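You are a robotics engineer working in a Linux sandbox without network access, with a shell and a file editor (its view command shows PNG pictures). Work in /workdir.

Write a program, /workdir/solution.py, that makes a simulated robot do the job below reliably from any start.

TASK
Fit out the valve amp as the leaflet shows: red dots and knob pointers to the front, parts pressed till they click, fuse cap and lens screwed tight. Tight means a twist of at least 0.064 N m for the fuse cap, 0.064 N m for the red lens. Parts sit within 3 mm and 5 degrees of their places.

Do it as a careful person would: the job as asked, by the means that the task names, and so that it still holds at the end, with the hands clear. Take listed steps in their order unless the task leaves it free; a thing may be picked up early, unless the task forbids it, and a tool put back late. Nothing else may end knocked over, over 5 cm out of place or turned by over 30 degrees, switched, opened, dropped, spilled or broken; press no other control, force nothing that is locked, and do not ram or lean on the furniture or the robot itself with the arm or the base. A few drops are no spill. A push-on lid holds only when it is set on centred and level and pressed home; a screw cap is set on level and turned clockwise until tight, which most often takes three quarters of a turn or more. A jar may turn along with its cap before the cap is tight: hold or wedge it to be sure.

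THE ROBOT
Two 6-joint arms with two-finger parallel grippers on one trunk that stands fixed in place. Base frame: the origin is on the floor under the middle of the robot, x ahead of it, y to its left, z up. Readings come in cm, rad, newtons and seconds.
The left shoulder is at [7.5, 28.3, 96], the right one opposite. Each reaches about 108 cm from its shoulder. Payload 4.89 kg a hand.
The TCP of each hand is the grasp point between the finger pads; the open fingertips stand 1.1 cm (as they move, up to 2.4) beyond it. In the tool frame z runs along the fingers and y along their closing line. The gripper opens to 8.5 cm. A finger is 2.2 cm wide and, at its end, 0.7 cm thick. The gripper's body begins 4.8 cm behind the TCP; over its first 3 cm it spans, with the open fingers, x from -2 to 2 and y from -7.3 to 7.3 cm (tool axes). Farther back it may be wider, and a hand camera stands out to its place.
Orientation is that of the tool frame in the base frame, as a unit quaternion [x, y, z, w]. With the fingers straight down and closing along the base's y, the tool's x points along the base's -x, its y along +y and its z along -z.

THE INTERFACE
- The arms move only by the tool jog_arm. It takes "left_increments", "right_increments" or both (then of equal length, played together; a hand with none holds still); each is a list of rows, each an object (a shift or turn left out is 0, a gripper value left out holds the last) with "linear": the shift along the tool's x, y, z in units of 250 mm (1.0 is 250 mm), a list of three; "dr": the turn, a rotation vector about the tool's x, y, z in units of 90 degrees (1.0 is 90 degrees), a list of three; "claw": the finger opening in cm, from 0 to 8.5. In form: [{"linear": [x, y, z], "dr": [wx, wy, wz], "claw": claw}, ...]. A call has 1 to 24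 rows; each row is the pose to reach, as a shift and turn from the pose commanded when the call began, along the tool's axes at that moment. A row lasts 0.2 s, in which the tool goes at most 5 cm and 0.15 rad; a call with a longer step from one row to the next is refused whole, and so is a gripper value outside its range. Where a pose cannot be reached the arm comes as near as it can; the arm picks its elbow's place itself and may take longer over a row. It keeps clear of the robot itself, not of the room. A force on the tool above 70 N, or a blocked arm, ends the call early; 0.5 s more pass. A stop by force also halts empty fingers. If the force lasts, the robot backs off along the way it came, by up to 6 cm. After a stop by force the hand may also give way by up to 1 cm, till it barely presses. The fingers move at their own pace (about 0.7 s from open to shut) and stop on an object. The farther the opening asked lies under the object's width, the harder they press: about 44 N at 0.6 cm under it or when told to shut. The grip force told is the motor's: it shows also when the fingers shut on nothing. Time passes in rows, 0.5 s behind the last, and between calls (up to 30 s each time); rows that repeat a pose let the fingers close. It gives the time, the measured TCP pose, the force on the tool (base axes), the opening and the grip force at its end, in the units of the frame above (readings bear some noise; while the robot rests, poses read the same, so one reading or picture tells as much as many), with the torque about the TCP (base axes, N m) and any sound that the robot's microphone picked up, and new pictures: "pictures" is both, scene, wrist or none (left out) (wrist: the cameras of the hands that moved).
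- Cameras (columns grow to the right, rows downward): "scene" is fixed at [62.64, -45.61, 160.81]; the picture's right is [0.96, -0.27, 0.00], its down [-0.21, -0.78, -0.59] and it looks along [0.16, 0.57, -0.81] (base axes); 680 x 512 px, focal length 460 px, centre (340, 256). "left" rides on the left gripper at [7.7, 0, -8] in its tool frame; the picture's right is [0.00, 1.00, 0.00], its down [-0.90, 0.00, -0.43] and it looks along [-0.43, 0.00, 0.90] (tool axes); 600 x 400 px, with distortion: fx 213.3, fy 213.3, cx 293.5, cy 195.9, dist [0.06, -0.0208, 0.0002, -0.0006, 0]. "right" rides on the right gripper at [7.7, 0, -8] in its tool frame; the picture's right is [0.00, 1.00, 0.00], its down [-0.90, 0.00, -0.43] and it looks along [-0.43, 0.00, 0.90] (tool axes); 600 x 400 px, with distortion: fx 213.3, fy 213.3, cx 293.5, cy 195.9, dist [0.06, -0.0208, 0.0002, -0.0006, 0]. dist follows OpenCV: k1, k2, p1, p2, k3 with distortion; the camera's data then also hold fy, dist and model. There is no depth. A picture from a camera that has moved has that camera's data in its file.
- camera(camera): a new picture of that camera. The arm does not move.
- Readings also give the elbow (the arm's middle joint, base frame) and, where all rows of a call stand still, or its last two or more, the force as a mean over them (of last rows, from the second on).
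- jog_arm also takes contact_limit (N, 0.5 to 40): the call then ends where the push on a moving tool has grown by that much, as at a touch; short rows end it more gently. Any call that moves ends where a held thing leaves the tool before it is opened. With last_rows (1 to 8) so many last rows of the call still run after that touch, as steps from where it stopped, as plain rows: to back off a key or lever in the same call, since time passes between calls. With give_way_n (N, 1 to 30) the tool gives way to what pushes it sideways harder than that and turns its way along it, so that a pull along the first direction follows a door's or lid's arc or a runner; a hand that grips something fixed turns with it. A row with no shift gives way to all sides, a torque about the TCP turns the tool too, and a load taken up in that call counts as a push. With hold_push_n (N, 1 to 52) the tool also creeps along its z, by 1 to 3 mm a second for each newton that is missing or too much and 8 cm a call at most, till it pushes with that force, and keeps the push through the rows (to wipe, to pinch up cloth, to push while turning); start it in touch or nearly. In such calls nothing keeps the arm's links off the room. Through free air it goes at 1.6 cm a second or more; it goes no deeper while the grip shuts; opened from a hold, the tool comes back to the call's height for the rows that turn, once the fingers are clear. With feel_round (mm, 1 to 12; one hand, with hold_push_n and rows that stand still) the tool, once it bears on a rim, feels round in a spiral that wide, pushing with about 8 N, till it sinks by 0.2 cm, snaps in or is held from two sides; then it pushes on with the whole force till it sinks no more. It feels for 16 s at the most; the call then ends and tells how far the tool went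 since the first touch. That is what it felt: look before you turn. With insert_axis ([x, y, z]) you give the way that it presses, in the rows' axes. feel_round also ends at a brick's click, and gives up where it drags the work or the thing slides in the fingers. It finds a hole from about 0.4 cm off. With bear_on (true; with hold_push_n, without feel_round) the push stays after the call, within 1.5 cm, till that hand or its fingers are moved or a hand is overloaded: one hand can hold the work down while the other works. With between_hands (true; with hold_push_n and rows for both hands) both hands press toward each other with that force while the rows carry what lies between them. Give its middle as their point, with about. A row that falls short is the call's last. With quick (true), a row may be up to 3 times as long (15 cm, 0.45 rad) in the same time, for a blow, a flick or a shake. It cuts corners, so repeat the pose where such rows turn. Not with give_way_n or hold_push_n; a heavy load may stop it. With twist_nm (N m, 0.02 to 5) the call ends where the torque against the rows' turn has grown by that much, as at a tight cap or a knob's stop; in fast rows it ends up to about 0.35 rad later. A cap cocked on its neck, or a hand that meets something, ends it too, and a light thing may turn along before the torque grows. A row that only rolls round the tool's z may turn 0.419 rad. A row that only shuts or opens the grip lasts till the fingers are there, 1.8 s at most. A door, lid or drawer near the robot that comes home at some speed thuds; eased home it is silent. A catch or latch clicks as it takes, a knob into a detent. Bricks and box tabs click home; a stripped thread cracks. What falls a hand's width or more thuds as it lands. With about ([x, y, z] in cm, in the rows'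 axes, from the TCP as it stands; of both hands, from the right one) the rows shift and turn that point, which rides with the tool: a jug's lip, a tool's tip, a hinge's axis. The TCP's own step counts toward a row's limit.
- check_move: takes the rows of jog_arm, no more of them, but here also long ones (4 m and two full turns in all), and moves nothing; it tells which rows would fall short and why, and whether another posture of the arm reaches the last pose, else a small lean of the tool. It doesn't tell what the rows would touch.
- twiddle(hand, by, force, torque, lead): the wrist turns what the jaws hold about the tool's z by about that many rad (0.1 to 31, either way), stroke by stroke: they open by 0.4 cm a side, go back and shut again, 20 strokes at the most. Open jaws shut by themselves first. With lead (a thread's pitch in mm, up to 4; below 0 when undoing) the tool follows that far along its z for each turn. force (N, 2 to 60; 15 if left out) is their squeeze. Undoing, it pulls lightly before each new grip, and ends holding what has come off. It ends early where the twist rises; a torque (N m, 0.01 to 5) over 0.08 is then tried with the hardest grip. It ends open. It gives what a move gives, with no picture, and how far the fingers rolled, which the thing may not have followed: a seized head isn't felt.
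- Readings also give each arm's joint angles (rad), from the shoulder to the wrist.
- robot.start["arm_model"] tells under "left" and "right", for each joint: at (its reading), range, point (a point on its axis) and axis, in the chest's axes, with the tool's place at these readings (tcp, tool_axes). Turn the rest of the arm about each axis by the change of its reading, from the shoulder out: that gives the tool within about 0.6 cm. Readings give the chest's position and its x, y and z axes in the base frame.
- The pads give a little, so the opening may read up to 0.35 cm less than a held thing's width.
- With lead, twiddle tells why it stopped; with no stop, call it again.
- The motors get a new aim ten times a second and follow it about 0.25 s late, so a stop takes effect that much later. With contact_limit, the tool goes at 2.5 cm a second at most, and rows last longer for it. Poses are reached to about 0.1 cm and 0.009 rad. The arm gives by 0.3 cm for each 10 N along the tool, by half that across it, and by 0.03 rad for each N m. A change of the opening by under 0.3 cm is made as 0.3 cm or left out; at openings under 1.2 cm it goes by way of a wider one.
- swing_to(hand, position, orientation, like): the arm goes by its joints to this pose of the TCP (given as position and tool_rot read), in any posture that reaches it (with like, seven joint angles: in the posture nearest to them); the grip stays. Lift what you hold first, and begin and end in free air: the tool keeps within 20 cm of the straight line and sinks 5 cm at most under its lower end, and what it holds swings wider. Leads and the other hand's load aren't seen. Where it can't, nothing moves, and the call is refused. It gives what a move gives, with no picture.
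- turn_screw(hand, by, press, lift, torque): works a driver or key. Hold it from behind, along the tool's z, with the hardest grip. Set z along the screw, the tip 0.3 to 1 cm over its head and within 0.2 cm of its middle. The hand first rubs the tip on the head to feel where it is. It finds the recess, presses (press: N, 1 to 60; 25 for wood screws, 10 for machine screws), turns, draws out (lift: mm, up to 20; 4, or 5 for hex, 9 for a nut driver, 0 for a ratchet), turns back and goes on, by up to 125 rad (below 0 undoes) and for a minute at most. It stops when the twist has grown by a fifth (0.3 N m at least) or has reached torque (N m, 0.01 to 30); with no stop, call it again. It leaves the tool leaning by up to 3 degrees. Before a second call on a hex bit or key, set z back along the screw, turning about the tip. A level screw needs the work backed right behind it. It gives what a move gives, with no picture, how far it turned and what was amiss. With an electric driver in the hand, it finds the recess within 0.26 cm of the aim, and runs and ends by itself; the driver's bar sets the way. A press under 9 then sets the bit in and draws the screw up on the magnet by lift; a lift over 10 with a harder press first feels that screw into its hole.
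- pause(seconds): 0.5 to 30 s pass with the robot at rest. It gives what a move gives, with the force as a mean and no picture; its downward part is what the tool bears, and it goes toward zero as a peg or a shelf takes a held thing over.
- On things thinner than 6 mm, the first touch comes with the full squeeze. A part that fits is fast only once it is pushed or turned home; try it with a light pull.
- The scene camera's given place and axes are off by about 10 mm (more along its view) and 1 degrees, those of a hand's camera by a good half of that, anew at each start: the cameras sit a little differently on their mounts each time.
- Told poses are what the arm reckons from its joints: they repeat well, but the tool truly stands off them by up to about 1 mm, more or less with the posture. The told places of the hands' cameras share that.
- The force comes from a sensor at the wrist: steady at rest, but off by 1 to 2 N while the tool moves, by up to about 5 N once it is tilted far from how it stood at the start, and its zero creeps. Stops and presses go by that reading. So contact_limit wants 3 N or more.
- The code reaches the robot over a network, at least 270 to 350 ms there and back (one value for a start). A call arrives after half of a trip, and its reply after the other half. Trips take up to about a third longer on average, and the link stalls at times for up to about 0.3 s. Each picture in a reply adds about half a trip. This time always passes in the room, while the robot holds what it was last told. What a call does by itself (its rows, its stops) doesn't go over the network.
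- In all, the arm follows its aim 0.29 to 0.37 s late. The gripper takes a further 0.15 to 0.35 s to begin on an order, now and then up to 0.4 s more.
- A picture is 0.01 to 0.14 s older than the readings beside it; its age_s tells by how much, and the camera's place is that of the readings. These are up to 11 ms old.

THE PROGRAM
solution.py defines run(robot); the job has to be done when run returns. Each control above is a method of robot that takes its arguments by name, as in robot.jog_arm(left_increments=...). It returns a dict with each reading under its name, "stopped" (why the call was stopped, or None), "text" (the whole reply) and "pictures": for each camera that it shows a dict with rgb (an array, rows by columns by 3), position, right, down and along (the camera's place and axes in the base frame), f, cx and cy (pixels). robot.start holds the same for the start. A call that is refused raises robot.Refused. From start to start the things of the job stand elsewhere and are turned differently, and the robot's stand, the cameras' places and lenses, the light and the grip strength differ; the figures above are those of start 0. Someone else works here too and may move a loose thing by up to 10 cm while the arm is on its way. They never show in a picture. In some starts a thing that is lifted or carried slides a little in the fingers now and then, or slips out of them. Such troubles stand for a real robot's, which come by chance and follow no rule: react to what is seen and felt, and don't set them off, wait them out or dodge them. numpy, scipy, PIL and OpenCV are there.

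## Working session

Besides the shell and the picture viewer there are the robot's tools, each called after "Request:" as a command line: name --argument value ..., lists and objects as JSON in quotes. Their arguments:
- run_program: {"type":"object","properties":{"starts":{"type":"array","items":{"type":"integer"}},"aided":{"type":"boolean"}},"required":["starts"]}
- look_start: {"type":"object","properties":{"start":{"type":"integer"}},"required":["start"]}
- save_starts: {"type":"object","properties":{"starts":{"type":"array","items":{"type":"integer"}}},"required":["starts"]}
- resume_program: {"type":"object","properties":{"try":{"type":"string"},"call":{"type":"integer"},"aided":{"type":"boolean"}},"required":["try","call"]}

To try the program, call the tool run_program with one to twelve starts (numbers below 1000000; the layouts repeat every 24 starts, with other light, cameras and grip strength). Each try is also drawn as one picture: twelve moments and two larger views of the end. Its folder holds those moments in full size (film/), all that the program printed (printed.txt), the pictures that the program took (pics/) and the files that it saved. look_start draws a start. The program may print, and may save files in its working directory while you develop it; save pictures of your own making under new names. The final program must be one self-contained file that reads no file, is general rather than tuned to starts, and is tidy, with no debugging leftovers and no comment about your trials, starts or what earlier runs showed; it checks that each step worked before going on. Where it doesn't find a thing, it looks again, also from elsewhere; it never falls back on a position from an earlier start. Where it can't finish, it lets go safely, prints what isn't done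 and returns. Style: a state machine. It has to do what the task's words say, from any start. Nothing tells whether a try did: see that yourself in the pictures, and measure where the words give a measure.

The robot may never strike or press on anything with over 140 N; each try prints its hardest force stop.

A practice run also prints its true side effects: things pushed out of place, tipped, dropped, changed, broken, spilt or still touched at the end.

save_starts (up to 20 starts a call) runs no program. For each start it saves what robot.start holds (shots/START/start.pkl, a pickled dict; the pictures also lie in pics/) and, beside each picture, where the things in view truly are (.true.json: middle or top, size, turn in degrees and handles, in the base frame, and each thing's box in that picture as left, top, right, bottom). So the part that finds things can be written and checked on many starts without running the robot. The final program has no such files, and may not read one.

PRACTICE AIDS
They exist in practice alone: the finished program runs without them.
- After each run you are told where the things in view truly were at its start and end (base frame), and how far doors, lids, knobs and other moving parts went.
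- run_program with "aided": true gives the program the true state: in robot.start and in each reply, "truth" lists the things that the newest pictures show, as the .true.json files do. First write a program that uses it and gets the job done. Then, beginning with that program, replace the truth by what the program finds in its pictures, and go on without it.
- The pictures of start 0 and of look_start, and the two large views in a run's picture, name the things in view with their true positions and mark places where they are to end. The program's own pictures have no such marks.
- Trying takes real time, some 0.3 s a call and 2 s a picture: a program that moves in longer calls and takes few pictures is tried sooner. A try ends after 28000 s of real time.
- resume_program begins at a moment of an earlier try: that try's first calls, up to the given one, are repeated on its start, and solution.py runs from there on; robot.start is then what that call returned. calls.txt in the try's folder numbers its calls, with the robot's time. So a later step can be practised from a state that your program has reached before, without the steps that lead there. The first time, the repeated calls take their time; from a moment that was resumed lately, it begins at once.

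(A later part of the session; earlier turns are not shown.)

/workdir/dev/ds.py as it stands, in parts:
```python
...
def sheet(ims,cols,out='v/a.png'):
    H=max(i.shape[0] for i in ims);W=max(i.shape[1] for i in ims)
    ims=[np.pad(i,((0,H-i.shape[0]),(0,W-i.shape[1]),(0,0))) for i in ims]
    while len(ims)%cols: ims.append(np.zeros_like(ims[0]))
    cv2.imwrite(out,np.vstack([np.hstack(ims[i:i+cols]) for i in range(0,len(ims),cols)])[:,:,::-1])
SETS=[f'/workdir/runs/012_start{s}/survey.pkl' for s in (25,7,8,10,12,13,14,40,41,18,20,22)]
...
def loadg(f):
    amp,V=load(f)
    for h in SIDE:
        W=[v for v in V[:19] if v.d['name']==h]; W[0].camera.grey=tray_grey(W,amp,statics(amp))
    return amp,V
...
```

```bash
cd /workdir && cat src/c_vision.py src/d_bench.py
```

```text
# ---------------------------------------------------------------- pictures

@dataclass
class Camera:
    """A camera's error of place (a shift and a rotation vector in its axes) and how it sees the tray."""
    error: np.ndarray = field(default_factory=lambda: np.zeros(6))
    grey: np.ndarray = field(default_factory=lambda: np.full(3, 120.0))

    def corrected(self, told):
        return told @ shift(*self.error[:3]) @ spin(self.error[3:])


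@lru_cache(None)
def pixel_rays(lens, width, height):
    """Unit rays, in the camera's axes, through every second pixel."""
    f, cx, cy, *distortion = lens
    pixels = np.stack(np.meshgrid(np.arange(0, width, 2.0), np.arange(0, height, 2.0)), -1)
    return lens_rays(lens, pixels.reshape(-1, 2)).astype(np.float32)


def lens_rays(lens, pixels):
    f, cx, cy, *distortion = lens
    matrix = np.array([[f, 0, cx], [0, f, cy], [0, 0, 1]])
    flat = cv2.undistortPoints(np.reshape(pixels, (-1, 1, 2)), matrix, np.array(distortion))[:, 0]
    return unit(np.c_[flat, np.ones(len(flat))])


class View:
    """One picture with the place it was taken from; `screens` are the robot's solids in it."""

    def __init__(self, picture, camera, screens=()):
        self.rgb, self.camera, self.screens = picture["rgb"], camera, list(screens)
        self.told = aimed(picture["position"], picture["along"], picture["right"])
        self.lens = (picture["f"], picture["cx"], picture["cy"], *picture.get("dist", np.zeros(5)))
        self.size = np.array(self.rgb.shape[1::-1])
        self.relocate()

    def relocate(self):
        self.pose = self.camera.corrected(self.told)
        self.eye = origin(self.pose)

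    def project(self, points):
        """Pixels of points; those behind the camera or far out of the picture get -99."""
        f, cx, cy, k1, k2, p1, p2, _ = (float(value) for value in self.lens)
        local = (points - self.eye.astype(points.dtype)) @ self.pose[:3, :3].astype(points.dtype)
        depth = np.maximum(local[..., 2], 1e-3)
        x, y = local[..., 0] / depth, local[..., 1] / depth
        r2 = x * x + y * y
        scale = 1 + k1 * r2 + k2 * r2 * r2 + 2 * p1 * y + 2 * p2 * x
        pixels = np.stack([cx + f * (x * scale + p2 * r2), cy + f * (y * scale + p1 * r2)], -1)
        pixels[r2 > 3] = -99
        return pixels

    def on_level(self, pixels, height):
        rays = lens_rays(self.lens, pixels) @ self.pose[:3, :3].T
        return self.eye + rays * ((height - self.eye[2]) / np.minimum(rays[:, 2:], -1e-3))

    def depth_of(self, solids):
        """The distance to the nearest of these solids and the robot's, for every second pixel."""
        rays = pixel_rays(self.lens, *self.size) @ self.pose[:3, :3].T.astype(np.float32)
        depth = np.full(len(rays), 999, np.float32)
        for solid in [*solids, *self.screens]:
            way = origin(solid.pose) - self.eye
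            cone = np.sqrt(max(dot(way, way) - dot(solid.half, solid.half), 0))
            hit = np.flatnonzero(rays @ way.astype(np.float32) > (cone or -np.inf))
            depth[hit] = np.minimum(depth[hit], solid.depth(self.eye, rays[hit]))
        return depth.reshape(-1, (self.size[0] + 1) // 2)

    @cached_property
    def dots(self):
        """Pixels of small red spots on a light ground."""
        image = self.rgb.astype(np.float32)
        green = image[..., 1]
        ground = cv2.morphologyEx(cv2.GaussianBlur(green, (0, 0), 0.7), cv2.MORPH_CLOSE,
                                  cv2.getStructuringElement(cv2.MORPH_ELLIPSE, (17, 17)))
        red = cv2.GaussianBlur(image[..., 0], (0, 0), 0.6)
        redness = np.clip((image[..., 0] - green) / (ground + 10) - 0.15, 0, None)
        spots = (cv2.GaussianBlur(redness, (0, 0), 0.6) > 0.12) & (green < 0.8 * ground) & (red > 0.55 * ground)
        count, labels, stats, _ = cv2.connectedComponentsWithStats(spots.astype(np.uint8))
        found = []
        for i in range(1, count):
            x, y, width, height, area = stats[i]
            if area < 3 or max(width, height) > 18 or min(x, y, *(self.size - [x + width, y + height])) < 3:
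                continue
            window = np.s_[y - 1:y + height + 1, x - 1:x + width + 1]
            weight = redness[window] * cv2.dilate((labels[window] == i).astype(np.uint8), np.ones((3, 3)))
            moments = cv2.moments(weight)
            if moments["m00"] > 0:
                found.append((x - 1 + moments["m10"] / moments["m00"], y - 1 + moments["m01"] / moments["m00"]))
        return np.reshape(found, (-1, 2))

    @cached_property
    def edges(self):
        """Edge strength from 0 to 1, as a vector at twice the angle of the gradient."""
        image = np.log(cv2.GaussianBlur(self.rgb.astype(np.float32), (0, 0), 0.8) + 20)
        grey = image.mean(2, keepdims=True)
        image = grey + 1.5 * (image - grey)
        x, y = cv2.Sobel(image, -1, 1, 0, scale=1 / 8), cv2.Sobel(image, -1, 0, 1, scale=1 / 8)
        doubled = np.dstack([(x * x - y * y).mean(2), 2 * (x * y).mean(2)])
        strength = np.sqrt(length(doubled)) + 1e-6
        peak = cv2.GaussianBlur(cv2.dilate(strength, np.ones((3, 3))), (0, 0), 0.7)
        noise = 0.008 + 1.5 * np.median(strength)
        return doubled * ((strength / peak) ** 2 / (strength ** 2 + noise ** 2))[..., None]

    @cached_property
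    def busy(self):
        """How strong the strongest edge near each pixel is."""
        return cv2.dilate(cv2.GaussianBlur(length(self.edges), (0, 0), 1), np.ones((25, 25))) * 1.5

    @cached_property
    def tones(self):
        """Lightness, redness and yellowness, as logarithms relative to the tray's grey."""
        red, green, blue = cv2.split(np.log((cv2.GaussianBlur(self.rgb.astype(np.float32), (0, 0), 0.8) + 6)
                                            / (self.camera.grey + 6)))
        return np.dstack([(red + green + blue) / 3, red - green, green - blue]).astype(np.float32)

    def likeness(self, paint):
        """How well each pixel fits the paint, from -1 to 1."""
        fits = []
        for limits in PAINTS[paint]:
            low, high = np.array(limits, np.float32).T
            outside = np.maximum(np.maximum(low - self.tones, self.tones - high), 0) / np.float32([0.25, 0.07, 0.07])
            fits.append(2 * np.exp(-dot(outside, outside)) - 1)
        return np.max(fits, 0)


def sample(image, pixels, mode=cv2.INTER_LINEAR):
    """The image's values at pixels (..., 2); 0 outside."""
    flat = pixels.reshape(-1, 2).astype(np.float32)
    padded = np.pad(flat, ((0, -len(flat) % 1024 or 1024), (0, 0))).reshape(-1, 1024, 2)
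    values = cv2.remap(image, padded, None, mode)
    return values.reshape((-1,) + image.shape[2:])[:len(flat)].reshape(pixels.shape[:-1] + image.shape[2:])


# ---------------------------------------------------------------- finding the amp

def guess_amp(views, not_at=()):
    """The amp's rough pose from its red and cream top and the pink foam beside it."""
    points = vectors(*np.meshgrid(np.arange(-13.0, 14), np.arange(-24.0, 41), indexing="ij"), 0)
    template = np.full(points.shape, (125, 120, 115), np.float32)
    for solid, colour in ((PLATE, (205, 195, 160)), (FRONT_STRIP, (115, 35, 40)), (TRANSFORMER, (45, 45, 45)),
                          (BIG_FOAM, (190, 105, 120)), (SMALL_FOAM, (170, 105, 115))):
        template[solid.distance(points + origin(solid.pose) * UP) <= 0] = colour
    floor = vectors(*np.meshgrid(np.arange(-60.0, 201), np.arange(-130.0, 131), indexing="ij"), PLATE_HEIGHT)

    def traits(rgb):
        red, green, blue = cv2.split(np.log(cv2.GaussianBlur(rgb, (0, 0), 0.8) + 15))
        return np.dstack([0.7 * green, 2 * (red - green), 2 * (blue - green)])

    maps = []
    for view in views:
        pixels = view.project(floor)
        seen = sample(view.depth_of([]), pixels / 2, cv2.INTER_NEAREST) > 100
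        flat = traits(sample(cv2.GaussianBlur(view.rgb, (0, 0), 1).astype(np.float32), pixels))
        flat[~seen] = flat[seen].mean(0)
        maps.append(flat + RANDOM.normal(0, 0.05, flat.shape).astype(np.float32))
    guesses = []
    for yaw in range(-90, 91, 3):
        rotation = cv2.getRotationMatrix2D((130, 130), -yaw, 1)
        scores = [cv2.matchTemplate(cv2.warpAffine(m, rotation, (261, 261), borderMode=cv2.BORDER_REPLICATE),
                                    traits(template), cv2.TM_CCOEFF_NORMED) for m in maps]
        total = (np.clip(scores, 0, 1) ** 4).sum(0)
        row, column = np.unravel_index(total.argmax(), total.shape)
        amp = shift(70, 0, PLATE_HEIGHT) @ turn("z", yaw) @ shift(row - 117, column - 106)
        if all(length(origin(amp) - origin(wrong)) > 6 for wrong in not_at):
            guesses.append((total.max(), amp))
    return max(guesses, key=lambda guess: guess[0], default=(0, None))[1]


def match_dots(view, amp, solids, reach):
    """The plate's dots that the view shows, and their pixels, if the amp is within `reach` of `amp`."""
    dots = place(amp, RED_DOTS)
    rims = dots[:, None] + 0.3 * vectors([1, -1, 0, 0], [0, 0, 1, -1], 0)
    depth = sample(view.depth_of(solids), view.project(rims) / 2, cv2.INTER_NEAREST)
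    dots = np.flatnonzero((depth > length(rims - view.eye) - 0.6).all(1) | (reach > 2))
    best = (0, RED_DOTS[:0], view.dots[:0])
    if len(view.dots) and len(dots):
        seen = place(inverse(amp), view.on_level(view.dots, amp[2, 3]))
        for yaw in np.linspace(-2.5, 2.5, 11) * reach:
            model = place(turn("z", yaw), RED_DOTS[dots])
            offsets = seen[None] - model[:, None]
            for offset in offsets[length(offsets) < reach]:
                misses = length(offsets - offset)
                hit = misses.min(1) < 0.45
                merit = hit.sum() - 0.1 * length(offset) - misses.min(1)[hit].mean()
                if merit > best[0]:
                    best = merit, RED_DOTS[dots][hit], view.dots[misses.argmin(1)[hit]]
    return best[1:]


def adjust(amp, sightings, cameras=()):
    """Fit the amp's pose, and these cameras' errors, to (view, dots, pixels) sightings."""
    def apply(values):
        for i, camera in enumerate(cameras):
            camera.error = values[4 + 6 * i:10 + 6 * i]
        return amp @ shift(*values[:3]) @ turn("z", values[3])

    def misfit(values):
        moved = apply(values)
        for view, _, _ in sightings:
            view.relocate()
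        pixels = [(view.project(place(moved, dots)) - seen).ravel() / 0.3 for view, dots, seen in sightings]
        priors = [values[:2] / 3, [values[2] / (0.1 if cameras else 0.005), values[3] / (5 if cameras else 0.4)]]
        priors += [camera.error / ([0.4] * 3 + [0.012] * 3) for camera in cameras]
        return np.concatenate(pixels + priors)

    values = np.concatenate([np.zeros(4)] + [camera.error for camera in cameras])
    for loss in ("linear", "soft_l1", "cauchy"):
        values = least_squares(misfit, values, loss=loss, f_scale=2, x_scale="jac").x
    misfit(values)
    return apply(values)


def tray_grey(views, amp, solids):
    """The tray's colour in these views of one camera."""
    floor = place(amp, vectors(*grid(np.arange(-11, 12), np.arange(-32, 39)), TRAY + 0.05))
    colours = np.concatenate([sample(view.rgb, view.project(floor))[Evidence(view, solids).shows(floor)]
                              for view in views])
    return np.median(colours, 0) if len(colours) > 50 else Camera().grey


# ---------------------------------------------------------------- fitting shapes to pictures

class Evidence:
    """A view's edges and colours, for judging where a part may be among the known solids."""

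    def __init__(self, view, solids):
        self.view, self.maps = view, {}
        self.depth = view.depth_of(solids)

    def map(self, paint, blur):
        if (paint, blur) not in self.maps:
            image = self.view.edges if paint == "edge" else self.view.likeness(paint)
            if blur:
                image = cv2.GaussianBlur(image, (0, 0), blur) * (np.hypot(1, blur / 1.1) if paint == "edge" else 1)
            self.maps[paint, blur] = image.astype(np.float32)
        return self.maps[paint, blur]

    def shows(self, points, pixels=None):
        pixels = self.view.project(points) if pixels is None else pixels
        return sample(self.depth, pixels / 2, cv2.INTER_NEAREST) > length(points - self.view.eye) - 0.3

    def weigh(self, kind, poses, blur):
        """For each pose: the edge evidence and its weight, the colour evidence and its weight."""
        view = self.view
        points, stretch, facing, paints = kind.samples(poses, view.eye)
        pixels = view.project(points)
        seen = facing & self.shows(points, pixels)
        sums = np.zeros((4, len(poses)), np.float32)
        for paint in set(paints):
            these = paints == paint
            found = sample(self.map(paint, blur), pixels[:, these])
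            if paint == "edge":
                x, y = np.moveaxis(view.project(points[:, these] + 0.1 * stretch[:, these]) - pixels[:, these], -1, 0)
                square = x * x + y * y + 1e-9
                found = np.clip((found[..., 0] * (y * y - x * x) - found[..., 1] * 2 * x * y) / square, -0.5, 1)
                weight, row = np.minimum(10 * np.sqrt(square), 30) * seen[:, these], 0
            else:
                way = view.eye.astype(np.float32) - points[:, these]
                area = np.maximum(dot(way, stretch[:, these]), 0) * view.lens[0] / dot(way, way)
                weight, row = area * seen[:, these], 2
            sums[row:row + 2] += (found * weight).sum(1), weight.sum(1)
        return sums


def judge(kind, poses, evidence, blur=0):
    """How well the pictures bear out each pose, from about 0 for nothing there to 1."""
    sums = np.zeros((4, len(poses)))
    middles = place(poses, [kind.height / 2 * UP])[:, 0]
    for one in evidence:
        pixels = one.view.project(middles)
        margin = one.view.lens[0] * kind.height / 2 / length(middles - one.view.eye)[:, None]
        inside = np.flatnonzero(((pixels > -margin) & (pixels < one.view.size + margin) & (pixels != -99)).all(1))
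        for first in range(0, len(inside), 4000):
            these = inside[first:first + 4000]
            sums[:, these] += one.weigh(kind, poses[these], blur)
    outline = 2 * kind.height + 4 * kind.radius
    return 0.7 * sums[0] / (sums[1] + 4 * outline) + 0.3 * sums[2] / (sums[3] + 4 * kind.height * kind.radius)


def climb(merit, starts, spread, rounds=5, tries=40):
    """Improve each row of `starts` by a shrinking random search; gives the rows and their merits."""
    best = centre = np.array(starts, float)
    rows = np.arange(len(best))
    for _ in range(rounds):
        trials = centre[:, None] + RANDOM.normal(size=(len(best), tries, best.shape[1])) * spread
        trials[:, 0], trials[:, 1] = best, centre
        merits = merit(trials.reshape(-1, best.shape[1])).reshape(-1, tries)
        order = np.argsort(-merits)
        best, centre = trials[rows, order[:, 0]], trials[rows[:, None], order[:, :max(tries // 8, 2)]].mean(1)
        spread = 0.62 * np.asarray(spread)
    return best, merits.max(1)


# ---------------------------------------------------------------- what is known of the bench

UPRIGHT, LYING, INVERTED, IN_HOLE = range(4)
CELL, CORNER, CELLS = 0.25, np.array([-26.0, -56.0]), (232, 464)


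@dataclass(eq=False)
class Part:
    """A part with its pose; `marked` tells whether the pose's x axis is known to point at its mark."""
    kind: Kind
    pose: np.ndarray
    merit: float = 1.0
    marked: bool = False
    stance: int = UPRIGHT

    @property
    def middle(self):
        return place(self.pose, [self.kind.height / 2 * UP])[0]

    @property
    def solid(self):
        return self.kind.solid.moved(self.pose)


@lru_cache(None)
def rest_map(radius, rolling):
    """How high a disc (or, if `rolling`, the lowest point of a ball) rests at each cell of the amp's frame."""
    if radius:
        cells = int(radius / CELL)
        away = CELL * np.hypot(*np.ogrid[-cells:cells + 1, -cells:cells + 1])
        bulge = (np.sqrt(np.maximum(radius ** 2 - away ** 2, 0)) - radius) * rolling
        return grey_dilation(rest_map(0, False), footprint=away <= radius, structure=bulge)
    points = vectors(*(CORNER + CELL * np.moveaxis(np.indices(CELLS), 0, -1)).transpose(2, 0, 1), 0)
    heights = np.full(CELLS, TABLE, np.float32)
    for solid in AMP_SOLIDS + TRAY_SOLIDS:
        under = solid.distance(points + origin(solid.pose) * UP) <= 0
        heights[under] = np.maximum(heights[under], origin(solid.pose)[2] + solid.half[2])
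    return heights


def resting(kind, spots):
    """Poses, in the amp's frame, for rows of x, y, heading, stance, extra height and extra pitch."""
    x, y, yaw, stance, rise, pitch = np.asarray(spots, float).T

    def level(offset, radius, rolling):
        cells = (vectors(x, y) + offset * outward(yaw)[:, :2] - CORNER) / CELL
        return sample(rest_map(radius, rolling), np.clip(cells, 0, np.array(CELLS) - 1)[:, ::-1])

    arm = 0.3 * kind.height
    tail, middle, head = (level(offset, kind.radius, True) for offset in (-arm, 0, arm))
    slope = np.clip(np.degrees(np.arctan2(head - tail, 2 * arm)), -15, 15) * (middle < (head + tail) / 2 + 0.3)
    lying = stance == LYING
    z = np.where(lying, np.maximum(middle, (head + tail) / 2) + kind.radius, level(0, 0.4, False) + kind.height / 2)
    if kind.holes:
        z[stance == IN_HOLE] = kind.holes[0][2] + kind.height / 2
    tip = np.select([lying, stance == INVERTED], [90 - slope, 180]) + pitch
    return shift(x, y, z + rise) @ turn("z", yaw) @ turn("y", tip) @ shift(z=-kind.height / 2)


class Bench:
    """The amp, the leaflet and the parts, as far as they are known."""

    def __init__(self):
        self.amp, self.leaflet, self.surveyed = None, None, False
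        self.loose, self.fitted = [], []

    def fixtures(self):
        """Everything but the loose parts."""
        solids = AMP_SOLIDS + TRAY_SOLIDS + [part.solid for part in self.fitted]
        return [solid.moved(self.amp) for solid in solids] + ([self.leaflet] if self.leaflet else [])

    def solids(self, but=None):
        return self.fixtures() + [part.solid for part in self.loose if part is not but]

    def obstacles(self, but=None):
        guards = [WALL] + ([] if self.leaflet else [LEAFLET_ZONE]) + ([] if self.surveyed else [CLUTTER_ZONE])
        return self.solids(but) + [solid.moved(self.amp) for solid in guards]

    def evidence(self, views, but=None):
        """Glass and bars hide little, so only opaque things count as hiding a part."""
        others = [part.solid for part in self.loose if part is not but]
        return [Evidence(view, self.fixtures() + others) for view in views]

    def find_leaflet(self, views):
        evidence = self.evidence(views)

        def poses(rows):
            return self.amp @ shift(rows[:, 0], rows[:, 1], TABLE) @ turn("z", 90 + rows[:, 2]) @ turn("x", rows[:, 3])

        rows = vectors(*grid(np.arange(13, 32), np.arange(-12, 16), np.arange(-24, 25, 3)), 30)
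        rows = rows[np.argsort(-judge(LEAFLET, poses(rows), evidence, 4))[:10]]
        rows, merits = climb(lambda rows: judge(LEAFLET, poses(rows), evidence, 2), rows, [0.5, 0.5, 1.5, 2])
        if merits.max() > 0.3:
            self.leaflet = box((-21.3, 21.3), (-2, 0.3), (0, 30)).moved(poses(rows)[merits.argmax()])
        return rows[merits.argmax()], merits.max()

    def spots(self, kind, evidence, near):
        """A grid of ways that the part may stand or lie, where the pictures show its colour and some edge."""
        step = float(np.clip(0.45 * kind.radius, 0.25, 1))
        x, y = grid(np.arange(-22, 27, step), np.arange(-52, 59, step))
        if near is not None:
            close = length(vectors(x, y) - place(inverse(self.amp), [near[0]])[0, :2]) < near[1]
            x, y = x[close], y[close]
        paints = set(kind.look.table[1]) - {"edge"}
        ways = [(UPRIGHT, range(0, 180, 10))] if kind is CAGE else [
            (UPRIGHT, [0]), (INVERTED, [0]), (LYING, range(0, 360, 15 if kind.height > 3 else 30))]
        spots = [vectors(*np.array(kind.holes)[:, :2].T, 0, IN_HOLE, 0, 0)] if kind.holes else []
        for stance, headings in ways:
            middles = place(self.amp @ resting(kind, vectors(x, y, 0, stance, 0, 0)), [kind.height / 2 * UP])[:, 0]
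            votes = np.zeros((3, len(x)))
            for one in evidence:
                pixels = one.view.project(middles)
                colour = np.max([sample(one.map(paint, 2), pixels) for paint in paints], 0)
                votes += np.array([np.ones(len(x)), colour, sample(one.view.busy, pixels)]) * (
                    one.shows(middles, pixels) / length(middles - one.view.eye) ** 2)
            likely = (votes[1] > -0.2 * votes[0]) & (votes[2] > 0.3 * votes[0])
            index, yaw = grid(np.flatnonzero(likely), headings)
            spots.append(vectors(x[index.astype(int)], y[index.astype(int)], yaw, stance, 0, 0))
        return np.concatenate(spots)

    def refine(self, kind, spots, evidence, coarse):
        """Let the spots move to where the pictures fit best; gives parts, best first."""
        spots = np.array(spots, float)
        lying = spots[:, 3] == LYING
        swings = (lying | (kind is CAGE)) * 18 / max(kind.height, 2)
        free = vectors(0.25, 0.25, swings, 0, 0.08 * lying + 0.03, 0.7 * swings * lying)[:, None] * (
            np.clip(kind.radius, 0.6, 1.3))

        def merit(rows, blur):
            doubt = 0.03 * (rows[:, 4] / 0.3) ** 2 + 0.02 * (rows[:, 5] / 8) ** 2
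            return judge(kind, self.amp @ resting(kind, rows), evidence, blur) - np.minimum(doubt, 0.15 + 0.1 * doubt)

        if coarse:
            spots = climb(lambda rows: merit(rows, 1.5), spots, 1.2 * free, 3, 24)[0]
        spots, merits = climb(lambda rows: merit(rows, 0), spots, 0.4 * free, 4, 32)
        poses = self.amp @ resting(kind, spots)
        return [Part(kind, poses[i], merits[i], stance=int(spots[i, 3])) for i in np.argsort(-merits)]

    def search(self, kind, views, near=None):
        """Places where a part of this kind may be, best first; `near` is a point and a radius."""
        evidence = self.evidence(views)
        spots = self.spots(kind, evidence, near)
        poses = self.amp @ resting(kind, spots)
        merits = judge(kind, poses, evidence, 2.5)
        chosen = []
        for i in np.argsort(-merits)[:600]:
            alike = spots[chosen][(spots[chosen, 3] == spots[i, 3]) & (np.abs(wrap(spots[chosen, 2] - spots[i, 2])) < 50)]
            if len(chosen) < 30 and not (length(alike[:, :2] - spots[i, :2]) < kind.radius).any():
                chosen.append(i)
        self.count = len(spots)
        return self.refine(kind, spots[chosen], evidence, True) if chosen else []


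def overlap(one, other):
    """Whether two parts would take up the same room."""
    return min(clearance(place_balls(a.pose, a.kind.balls), [b.solid]) for a, b in ((one, other), (other, one))) < -0.5
```

```bash
cd /workdir && cat src/e_motion.py dev/x_survey.py dev/ds.py /tmp/t.py
```

```text
# ---------------------------------------------------------------- moving the arms

class Setback(Exception):
    """A step did not work; the state machine decides how to go on."""


class Rig:
    """The robot with its newest readings, and what each hand holds."""

    def __init__(self, robot, bench):
        self.robot, self.bench, self.readings = robot, bench, dict(robot.start)
        self.cameras = {name: Camera() for name in ("scene", *SIDE)}
        self.held = dict.fromkeys(SIDE)

    def tool(self, hand):
        return pose_of(Rotation.from_quat(self.readings[hand + "_tool_rot"]).as_matrix(),
                       self.readings[hand + "_position"])

    def gap(self, hand):
        return round(float(np.clip(self.readings[hand + "_finger_gap"], 0, WIDE_OPEN)), 1)

    def force(self, hand):
        return np.array(self.readings[hand + "_wrist_force"])

    def call(self, control, **arguments):
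        try:
            reply = getattr(self.robot, control)(**arguments)
        except self.robot.Refused as refusal:
            raise Setback(f"{control} was refused: {refusal}")
        self.readings.update(reply)
        return reply

    def view(self, name, picture=None):
        picture = picture or self.call("camera", camera=name)["pictures"][name]
        screens = [solid.moved(self.tool(hand)) for hand in SIDE for solid in gripper_solids(self.gap(hand))]
        return View(picture, self.cameras[name], screens)

    def jog(self, hand, poses, claw=None, **options):
        """Go through these tool poses, a row each, till a call is stopped."""
        for first in range(0, len(poses), 24):
            steps = inverse(self.tool(hand)) @ poses[first:first + 24]
            turns = Rotation.from_matrix(steps[:, :3, :3]).as_rotvec()
            rows = [{"linear": (origin(step) / 25).tolist(), "dr": (by / (np.pi / 2)).tolist()}
                    for step, by in zip(steps, turns)]
            if claw is not None:
                rows = [dict(row, claw=float(claw)) for row in rows]
            reply = self.call("jog_arm", **{hand + "_increments": rows}, **options)
            if reply["stopped"]:
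                break
        return reply

    def grip(self, hand, claw):
        return self.call("jog_arm", **{hand + "_increments": [{"claw": float(claw)}]})

    def follow(self, hand, path, step, claw=None, **options):
        """Follow a finely drawn path, easing in and out, at `step` cm a row."""
        change = inverse(path[:-1]) @ path[1:]
        turns = Rotation.from_matrix(change[:, :3, :3]).magnitude()
        progress = np.r_[0, np.cumsum(np.maximum(length(origin(change)) / step, turns / 0.125))]
        total = progress[-1]
        rows = int(total + 1.5) + 1
        pace = np.minimum(np.minimum(np.arange(1, rows + 1), np.arange(rows, 0, -1)), 2)
        at = np.interp(np.cumsum(pace) / pace.sum() * total, progress, np.arange(len(path)))
        below = np.minimum(at.astype(int), len(change) - 1)
        poses = path[below] @ part_way(change[below], at - below)
        return self.jog(hand, poses, claw, **options)

    def slide(self, hand, goal, step=1.0, claw=None, **options):
        """Go straight to the goal."""
        start = self.tool(hand)
        return self.follow(hand, start @ part_way(inverse(start) @ goal, np.linspace(0, 1, 9)), step, claw, **options)

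    def settle(self, hand, goal):
        for _ in range(2):
            miss = inverse(self.tool(hand)) @ goal
            if length(origin(miss)) < 0.04 and Rotation.from_matrix(miss[:3, :3]).magnitude() < 0.004:
                return
            self.slide(hand, goal)

    def balls(self, hand, gap=None):
        """Balls that cover the gripper and what it holds, in the tool's frame."""
        balls, held = gripper_balls(self.gap(hand) if gap is None else gap), self.held[hand]
        return np.concatenate([balls, place_balls(held.pose, held.kind.balls)]) if held else balls

    def body(self, hand):
        """Balls that cover a whole arm where it is now."""
        tool = self.tool(hand)
        return np.concatenate([place_balls(tool, self.balls(hand)), arm_at(hand, posture_for(hand, tool)[0])[1]])

    def route(self, hand, goal, claw=None):
        """The shortest of a family of arches to the goal that keeps clear of everything."""
        start, end = posture_for(hand, np.array([self.tool(hand), goal]))[0]
        balls = self.balls(hand) if claw is None else np.concatenate([self.balls(hand), gripper_balls(claw)])
        solids, other = self.bench.obstacles(), self.body(OTHER[hand])
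        t = np.linspace(0, 1, 41)[:, None]
        blend = t ** 3 * (10 - 15 * t + 6 * t * t)
        best = (-np.inf, None)
        arches = sorted(product((0, 3, 6, 10, 15, 21, 28), (0, 6, 14, 24)), key=lambda arch: arch[0] + 1.5 * arch[1])
        for lift, back in [(None, 0), *arches]:
            postures = start + blend * (end - start)
            if lift is not None:
                top = max(start[2], end[2]) + lift
                postures[:, 2] += (1 - t[:, 0] ** 5 - (1 - t[:, 0]) ** 5) * (top - postures[:, 2])
                postures[:, 1] -= back * np.sin(np.pi * t[:, 0]) ** 2
            limit = max(REACH - 1.5, length(start[1:3]), length(end[1:3]))
            postures[:, 1] = np.clip(postures[:, 1], 22, np.sqrt(limit ** 2 - postures[:, 2] ** 2))
            path, arm = arm_at(hand, postures)
            moving = np.concatenate([place_balls(path, balls), arm], 1)
            room = np.minimum(clearance(moving, solids), gap_between(moving, other) - 1)
            gone = np.r_[0, np.cumsum(length(np.diff(origin(path), axis=0)))]
            wanted = np.minimum(np.minimum(room[0] + 0.2 * gone, room[-1] + 0.2 * (gone[-1] - gone)) - 0.15, 2.2)
            best = max(best, ((room - wanted).min(), path), key=lambda option: option[0])
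            if best[0] >= 0:
                break
        if best[0] < -0.7:
            raise Setback(f"no clear way for the {hand} arm")
        return best[1]

    def travel(self, hand, goal, claw=None):
        reply = self.follow(hand, self.route(hand, goal, claw), 2.6 if self.held[hand] else 4.0, claw)
        if reply["stopped"] or length(origin(self.tool(hand)) - origin(goal)) > 1.5:
            raise Setback(f"the {hand} arm did not get through: {reply['stopped']}")

    def park(self, hand):
        """Draw the arm back, out of the other's way."""
        middle = heading(origin(self.bench.amp) - shoulder(hand))
        swing, far, high = grid(np.arange(-10, 51, 10), (42, 50), (104, 112))
        tools = (shift(*shoulder(hand)[:2], high) @ turn("z", middle + SIDE[hand] * swing) @ shift(far)
                 @ turn("z", 180) @ POINTING_DOWN)
        posture, slack = posture_for(hand, tools)
        moving = np.concatenate([place_balls(tools, self.balls(hand)), arm_at(hand, posture)[1]], 1)
        room = clearance(moving, self.bench.obstacles(), cap=5)
        goal = tools[np.argmax(10 * room + np.minimum(slack, 5) - 0.2 * np.abs(swing - 30) - 0.1 * (far + high))]
        if length(origin(goal) - origin(self.tool(hand))) > 4:
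            self.travel(hand, goal)

    def viewpoints(self, hand, target, toward, distance, roll=None):
        """Tool poses, best first, whose camera sees the target from about `toward` and `distance`."""
        count = 2500
        spread = RANDOM.uniform(0, 1, (count, 1)) ** 2
        ways = unit(unit(toward) + 0.7 * spread * RANDOM.normal(size=(count, 3)))
        far = distance * (1 + 1.2 * spread[:, 0] * RANDOM.uniform(0, 1, count))
        sight = turn("y", -RANDOM.uniform(12, 28, count)) @ turn("x", RANDOM.uniform(-10, 10, count))
        tools = aimed(target + ways * far[:, None], -ways, RANDOM.normal(size=(count, 3)))
        tools = tools @ inverse(sight) @ shift(*-CAMERA_IN_TOOL)
        posture, slack = posture_for(hand, tools)
        now = posture_for(hand, self.tool(hand))[0]
        cost = (angle(ways, toward) / 12 + 5 * np.log(far / distance) + angle(axis_of(tools, "z"), -UP) / 50
                + 0.5 * np.abs(posture - now)[:, 3:].sum(1))
        if roll is not None:
            cost += angle(axis_of(tools, "x")[:, :2], roll[:2]) / 20
        solids = self.bench.obstacles()
        for solid in self.bench.solids():
            cost += 4 * (solid.depth(target, ways.astype(np.float32)) < far)
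        best = np.flatnonzero(slack > 1.5)
        best = best[np.argsort(cost[best])[:400]]
        moving = np.concatenate([place_balls(tools[best], self.balls(hand, WIDE_OPEN)),
                                 arm_at(hand, posture[best])[1]], 1)
        best = best[(clearance(moving, solids) > 1.5) & (gap_between(moving, self.body(OTHER[hand])) > 3)]
        return tools[best]

    def look(self, hand, target, toward, distance, roll=None):
        """A picture of the target, or None if the hand can't get one."""
        for tool in self.viewpoints(hand, target, toward, distance, roll)[:3]:
            try:
                self.route(hand, tool)
            except Setback:
                continue
            if self.gap(hand) < WIDE_OPEN - 0.3 and self.bench.headroom(self.tool(hand)) < 1:
                self.travel(hand, tool)
                self.grip(hand, WIDE_OPEN)
            else:
                self.travel(hand, tool, WIDE_OPEN)
            self.jog(hand, self.tool(hand)[None])
            return self.view(hand)


def part_way(step, share):
    """A share of a step: its shift along a straight line, its turn about a fixed axis."""
    turns = Rotation.from_matrix(step[..., :3, :3]).as_rotvec()
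    return pose_of(spin(turns * share[:, None])[:, :3, :3], origin(step) * share[:, None])
import pickle,time
class Bench:
    amp=None
    def solids(s): return [x.moved(s.amp) for x in AMP_SOLIDS+TRAY_SOLIDS]
    known=None
    def obstacles(s): return s.solids()+[x.moved(s.amp) for x in UNSURVEYED[bool(s.known):]+[WALL]]+(s.known or [])
    def headroom(s,t): return 3
DOT_LOOKS=[((0,4,0),(-.5,.1,1),24,0),((0,4,0),(-.3,.55,1),20,-75),((0,4,0),(-.45,-.35,1),20,75)]
LOOKS={'left':[((0,30,-4),(-.8,-.1,1),27,0),((2,30,-4),(0,0,1),28,0),((2,44,-5),(-.1,-.2,1),27,0),((-4,44,-5),(-.6,0,1),27,0),((-14,28,-5),(-.3,0,1),27,0)],
 'right':[((0,-26,-4),(-.8,.1,1),27,0),((0,-26,-4),(0,0,1),28,0),((12,-26,-5),(-.3,.2,1),27,0),((12,-34,-5),(-.3,-.5,1),27,0),((-6,-40,-5),(-.3,-.2,1),27,0)]}
def run(robot):
    b=Bench(); rig=Rig(robot,b); data=[]
    call=rig.call
    def logged(c,**k):
        r=call(c,**k)
        if c=='camera':
            n=k['camera']; data.append(dict(name=n,picture=r['pictures'][n],truth=r.get('truth'),tools={h:rig.tool(h) for h in SIDE},gaps={h:rig.gap(h) for h in SIDE}))
        return r
    rig.call=logged
    b.amp=guess_amp([rig.view(n,p) for n,p in robot.start['pictures'].items()])
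    sight=[]; views=[]
    def look(h,t,w,d,roll):
        t0=time.process_time()
        v=rig.look(h,place(b.amp,[t])[0],b.amp[:3,:3]@w,d,axis_of(b.amp@turn('z',180+roll),'x'))
        if v is None: print('no view',h,t); return
        views.append(v); return v
    order=['left','right'] if origin(b.amp)[1]>0 else ['right','left']
    try:
      for h in order:
        rig.park(OTHER[h])
        for i,(t,w,d,roll) in enumerate(DOT_LOOKS):
            v=look(h,t,np.multiply(w,[1,SIDE[h],1]),d,roll*SIDE[h])
            if v is None: continue
            dots,px=match_dots(v,b.amp,b.solids(),4.5 if not sight else 1.9)
            if not sight and len(dots)>=5: b.amp=adjust(b.amp,[(v,dots,px)],[Camera()])
            if len(dots)>=4: sight.append((v,dots,px))
            
        for L in LOOKS[h]+(LOOKS['left'][:3] if h=='right' and order[0]=='right' else []): look(h,*L)
      cams=[rig.cameras[h] for h in SIDE]
      b.amp=adjust(b.amp,sight,cams)
      for v in views: v.relocate()
      sight=[(v,*match_dots(v,b.amp,b.solids(),.6)) for v in views]; sight=[s for s in sight if len(s[1])>=3]
      b.amp=adjust(b.amp,sight,cams)
      e=np.concatenate([length(v.project(place(b.amp,d))-p) for v,d,p in sight])
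      print('amp',origin(b.amp).round(2),heading(axis_of(b.amp,'x')).round(2),len(e),np.median(e).round(2),'t',rig.readings['time'])
      T={(t['name'],tuple(t['centre'])):t for d in data for t in d['truth']}; T=list(T.values()); ns=len(data)
      b.known=[cylinder(*t['centre'][:2],3.9 if t['tilt']>20 else 1.8,(70,t['foot_top_z'][1])) for t in T]+[box((-9,9),(-39,-33),(-6,5)).moved(b.amp)]
      pick=[t for t in T if t['tilt']>20 or t['name'] in('can capacitor','valve shield','mains fuse')]
      for n in('power','rectifier','small','knob','knob'):
        c=[t for t in T if n in t['name'] and t not in pick]; pick.append(c[int(b.amp[0,3]*1000)%len(c)])
      P=[np.array(t['centre']) for t in pick]+list(place(b.amp,[(0,-36,0),(-3,-28,-4.5)]))
      P.sort(key=lambda p:place(inverse(b.amp),[p])[0,1]*(1 if order[0]=='left' else -1))
      cur=order[1]
      for p in P:
        h=min(SIDE,key=lambda h:length(p-shoulder(h)))
        if h!=cur: rig.park(cur); cur=h
        for w in((-.65,.45,1),(-.65,-.45,1)):
          v=rig.look(h,p,b.amp[:3,:3]@w,22 if p[2]>79.5 else 16)
          if v: data[-1]['target']=p
      print(len(data),'t',rig.readings['time'])
    except Setback as e: print('SETBACK',e)
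    pickle.dump(dict(data=data,amp=b.amp,errors={h:c.error for h,c in rig.cameras.items()}),open('survey.pkl','wb'))
import glob,pickle,sys,time,re
for f in sorted(glob.glob('/workdir/src/[a-f]*.py')): exec(compile(open(f).read(),f,'exec'))
def load(path):
    D=pickle.load(open(path,'rb')); cams={h:Camera(e) for h,e in D['errors'].items()}; V=[]
    for d in D['data']:
        v=View(d['picture'],cams[d['name']],[s.moved(d['tools'][h]) for h in SIDE for s in gripper_solids(d['gaps'][h])]); v.d=d; V.append(v)
    return D['amp'],V
def sheet(ims,cols,out='v/a.png'):
    H=max(i.shape[0] for i in ims);W=max(i.shape[1] for i in ims)
    ims=[np.pad(i,((0,H-i.shape[0]),(0,W-i.shape[1]),(0,0))) for i in ims]
    while len(ims)%cols: ims.append(np.zeros_like(ims[0]))
    cv2.imwrite(out,np.vstack([np.hstack(ims[i:i+cols]) for i in range(0,len(ims),cols)])[:,:,::-1])
SETS=[f'/workdir/runs/012_start{s}/survey.pkl' for s in (25,7,8,10,12,13,14,40,41,18,20,22)]
def oldview(n,R='runs/005_start0/'):
    d=pickle.load(open(R+n+'.pkl','rb')); c=pickle.load(open('dev/cal0.pkl','rb'))[0]['L' if d['hand']=='left' else 'R']
    v=View(d,Camera(c)); v.d=d; return v
def rect(v,T,w,z0,z1,res=.025,r=0):
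    a=axis_of(T,'z'); F=aimed(origin(T),a,v.eye-origin(T))
    U,Z=np.meshgrid(np.arange(-w,w,res),np.arange(z1,z0,-res))
    X=np.sqrt(np.maximum(r*r-U*U,0))
    return sample(v.rgb,v.project(place(F,vectors(X,U,Z).reshape(-1,3)).reshape(U.shape+(3,))),cv2.INTER_CUBIC)
def ticks(im,w,z0,z1,res=.025):
    im=np.ascontiguousarray((255*(im/255.)**.7).astype(np.uint8))
    for z in np.arange(np.ceil(z0),z1,.5):
        r=int(round((z1-z)/res)); im[r:r+1,:6]=(255,255,0); im[r:r+1,::10]=(255,255,0)
        if z%1==0: cv2.putText(im,str(int(z)),(7,r+4),0,.35,(255,255,0))
    for a in np.arange(-2,2.1,.5):
        c=int(round((a+w)/res)); 
        if 0<=c<im.shape[1]: im[::10,c]=(0,255,255)
    return im
KINDS={'black power valve':POWER_VALVE,'brown rectifier valve':RECTIFIER,'can capacitor':CAPACITOR,'small valve':SMALL_VALVE,'valve shield':SHIELD,'cream knob':KNOB,'mains fuse':FUSE,'fuse cap':FUSE_CAP,'red lens':LENS}
def statics(amp): return [s.moved(amp) for s in AMP_SOLIDS+TRAY_SOLIDS]
def loadg(f):
    amp,V=load(f)
    for h in SIDE:
        W=[v for v in V[:19] if v.d['name']==h]; W[0].camera.grey=tray_grey(W,amp,statics(amp))
    return amp,V
def truths(V):
    T={}
    for v in V:
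        for t in v.d['truth'] or []: T.setdefault((t['name'],tuple(t['centre'])),t)
    return list(T.values())
def draw(im,v,kind,pose,col=(0,255,0),M=None):
    p,s,f,pa=kind.samples(pose[None],v.eye); e=(pa=='edge')&f[0]
    a=v.project(p[0,e]-.3*s[0,e]); b=v.project(p[0,e]+.3*s[0,e])
    if M is not None: a=a@M[:,:2].T+M[:,2]; b=b@M[:,:2].T+M[:,2]
    for x,y in zip(a,b): cv2.line(im,tuple((x*8).astype(int)),tuple((y*8).astype(int)),col,1,cv2.LINE_AA,3)
def zoom(v,p,r,n=190,parts=(),text=''):
    c=v.project(np.array([p],float))[0]; k=213*r/length(p-v.eye); z=n/2/k
    M=np.array([[-z,0,n/2+z*c[0]],[0,-z,n/2+z*c[1]]]); im=cv2.warpAffine(v.rgb,M,(n,n),flags=cv2.INTER_CUBIC)
    for q in parts: draw(im,v,q.kind,q.pose,M=M)
    cv2.putText(im,text,(2,12),0,.42,(255,255,0)); return im
exec(open('dev/ds.py').read())
np.set_printoptions(precision=2,suppress=True,linewidth=170)
for f in [SETS[i] for i in map(int,sys.argv[1:])]:
    amp,V=loadg(f); S=[v for v in V if 'target' not in v.d]; b=Bench(); b.amp=amp; T=truths(S)
    t=time.time(); print(f[-18:-11],b.find_leaflet(S),round(time.time()-t,1))
    for name,kind in [('cage',CAGE)]+list(KINDS.items()):
        t=time.time(); R=b.search(kind,S); out=[]
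        for p in R:
            if not any(overlap(p,q) for q in out): out.append(p)
        C=[np.array(x['centre']) for x in T if x['name']==name] or [place(amp,[(0,-36,-.2)])[0]]
        print(' ',kind.name,b.count,'%.1fs'%(time.time()-t),' '.join('%.2f/%d(%.2f)'%(p.merit,p.stance,min(length(p.middle-c) for c in C)) for p in out[:len(kind.seats)+2]))
        if kind is CAGE: b.loose+=out[:1]
```

View /workdir/start0/pics/000_scene.png

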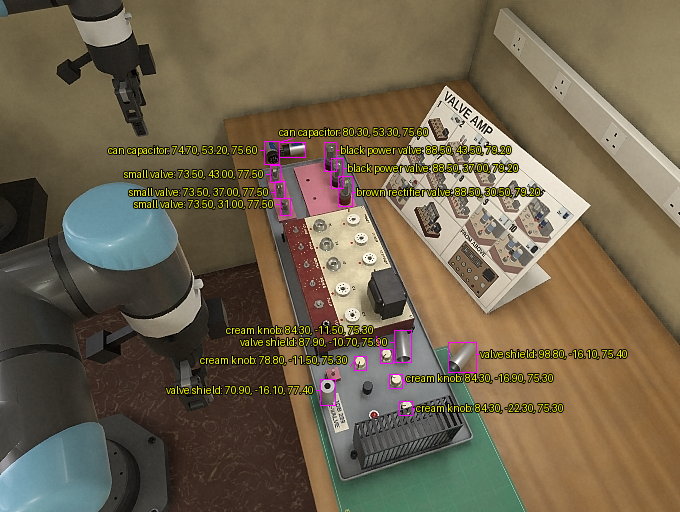

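```bash
cd /workdir && cat > /tmp/v.py <<'E'
exec(open('dev/ds.py').read())
amp,V=loadg(SETS[0]); print(len(V), [ (v.d['name'][0], 'target' in v.d) for v in V])
sheet([V[i].rgb for i in (0,3,4,11,12,13)],2)
E
python /tmp/v.py
```

```text
44 [('l', False), ('l', False), ('l', False), ('l', False), ('l', False), ('l', False), ('l', False), ('l', False), ('r', False), ('r', False), ('r', False), ('r', False), ('r', False), ('r', False), ('r', False), ('r', False), ('r', True), ('r', True), ('r', True), ('r', True), ('r', True), ('r', True), ('r', True), ('r', True), ('r', True), ('r', True), ('r', True), ('r', True), ('r', True), ('r', True), ('r', True), ('r', True), ('l', True), ('l', True), ('l', True), ('l', True), ('l', True), ('l', True), ('l', True), ('l', True), ('l', True), ('l', True), ('l', True), ('l', True)]
```

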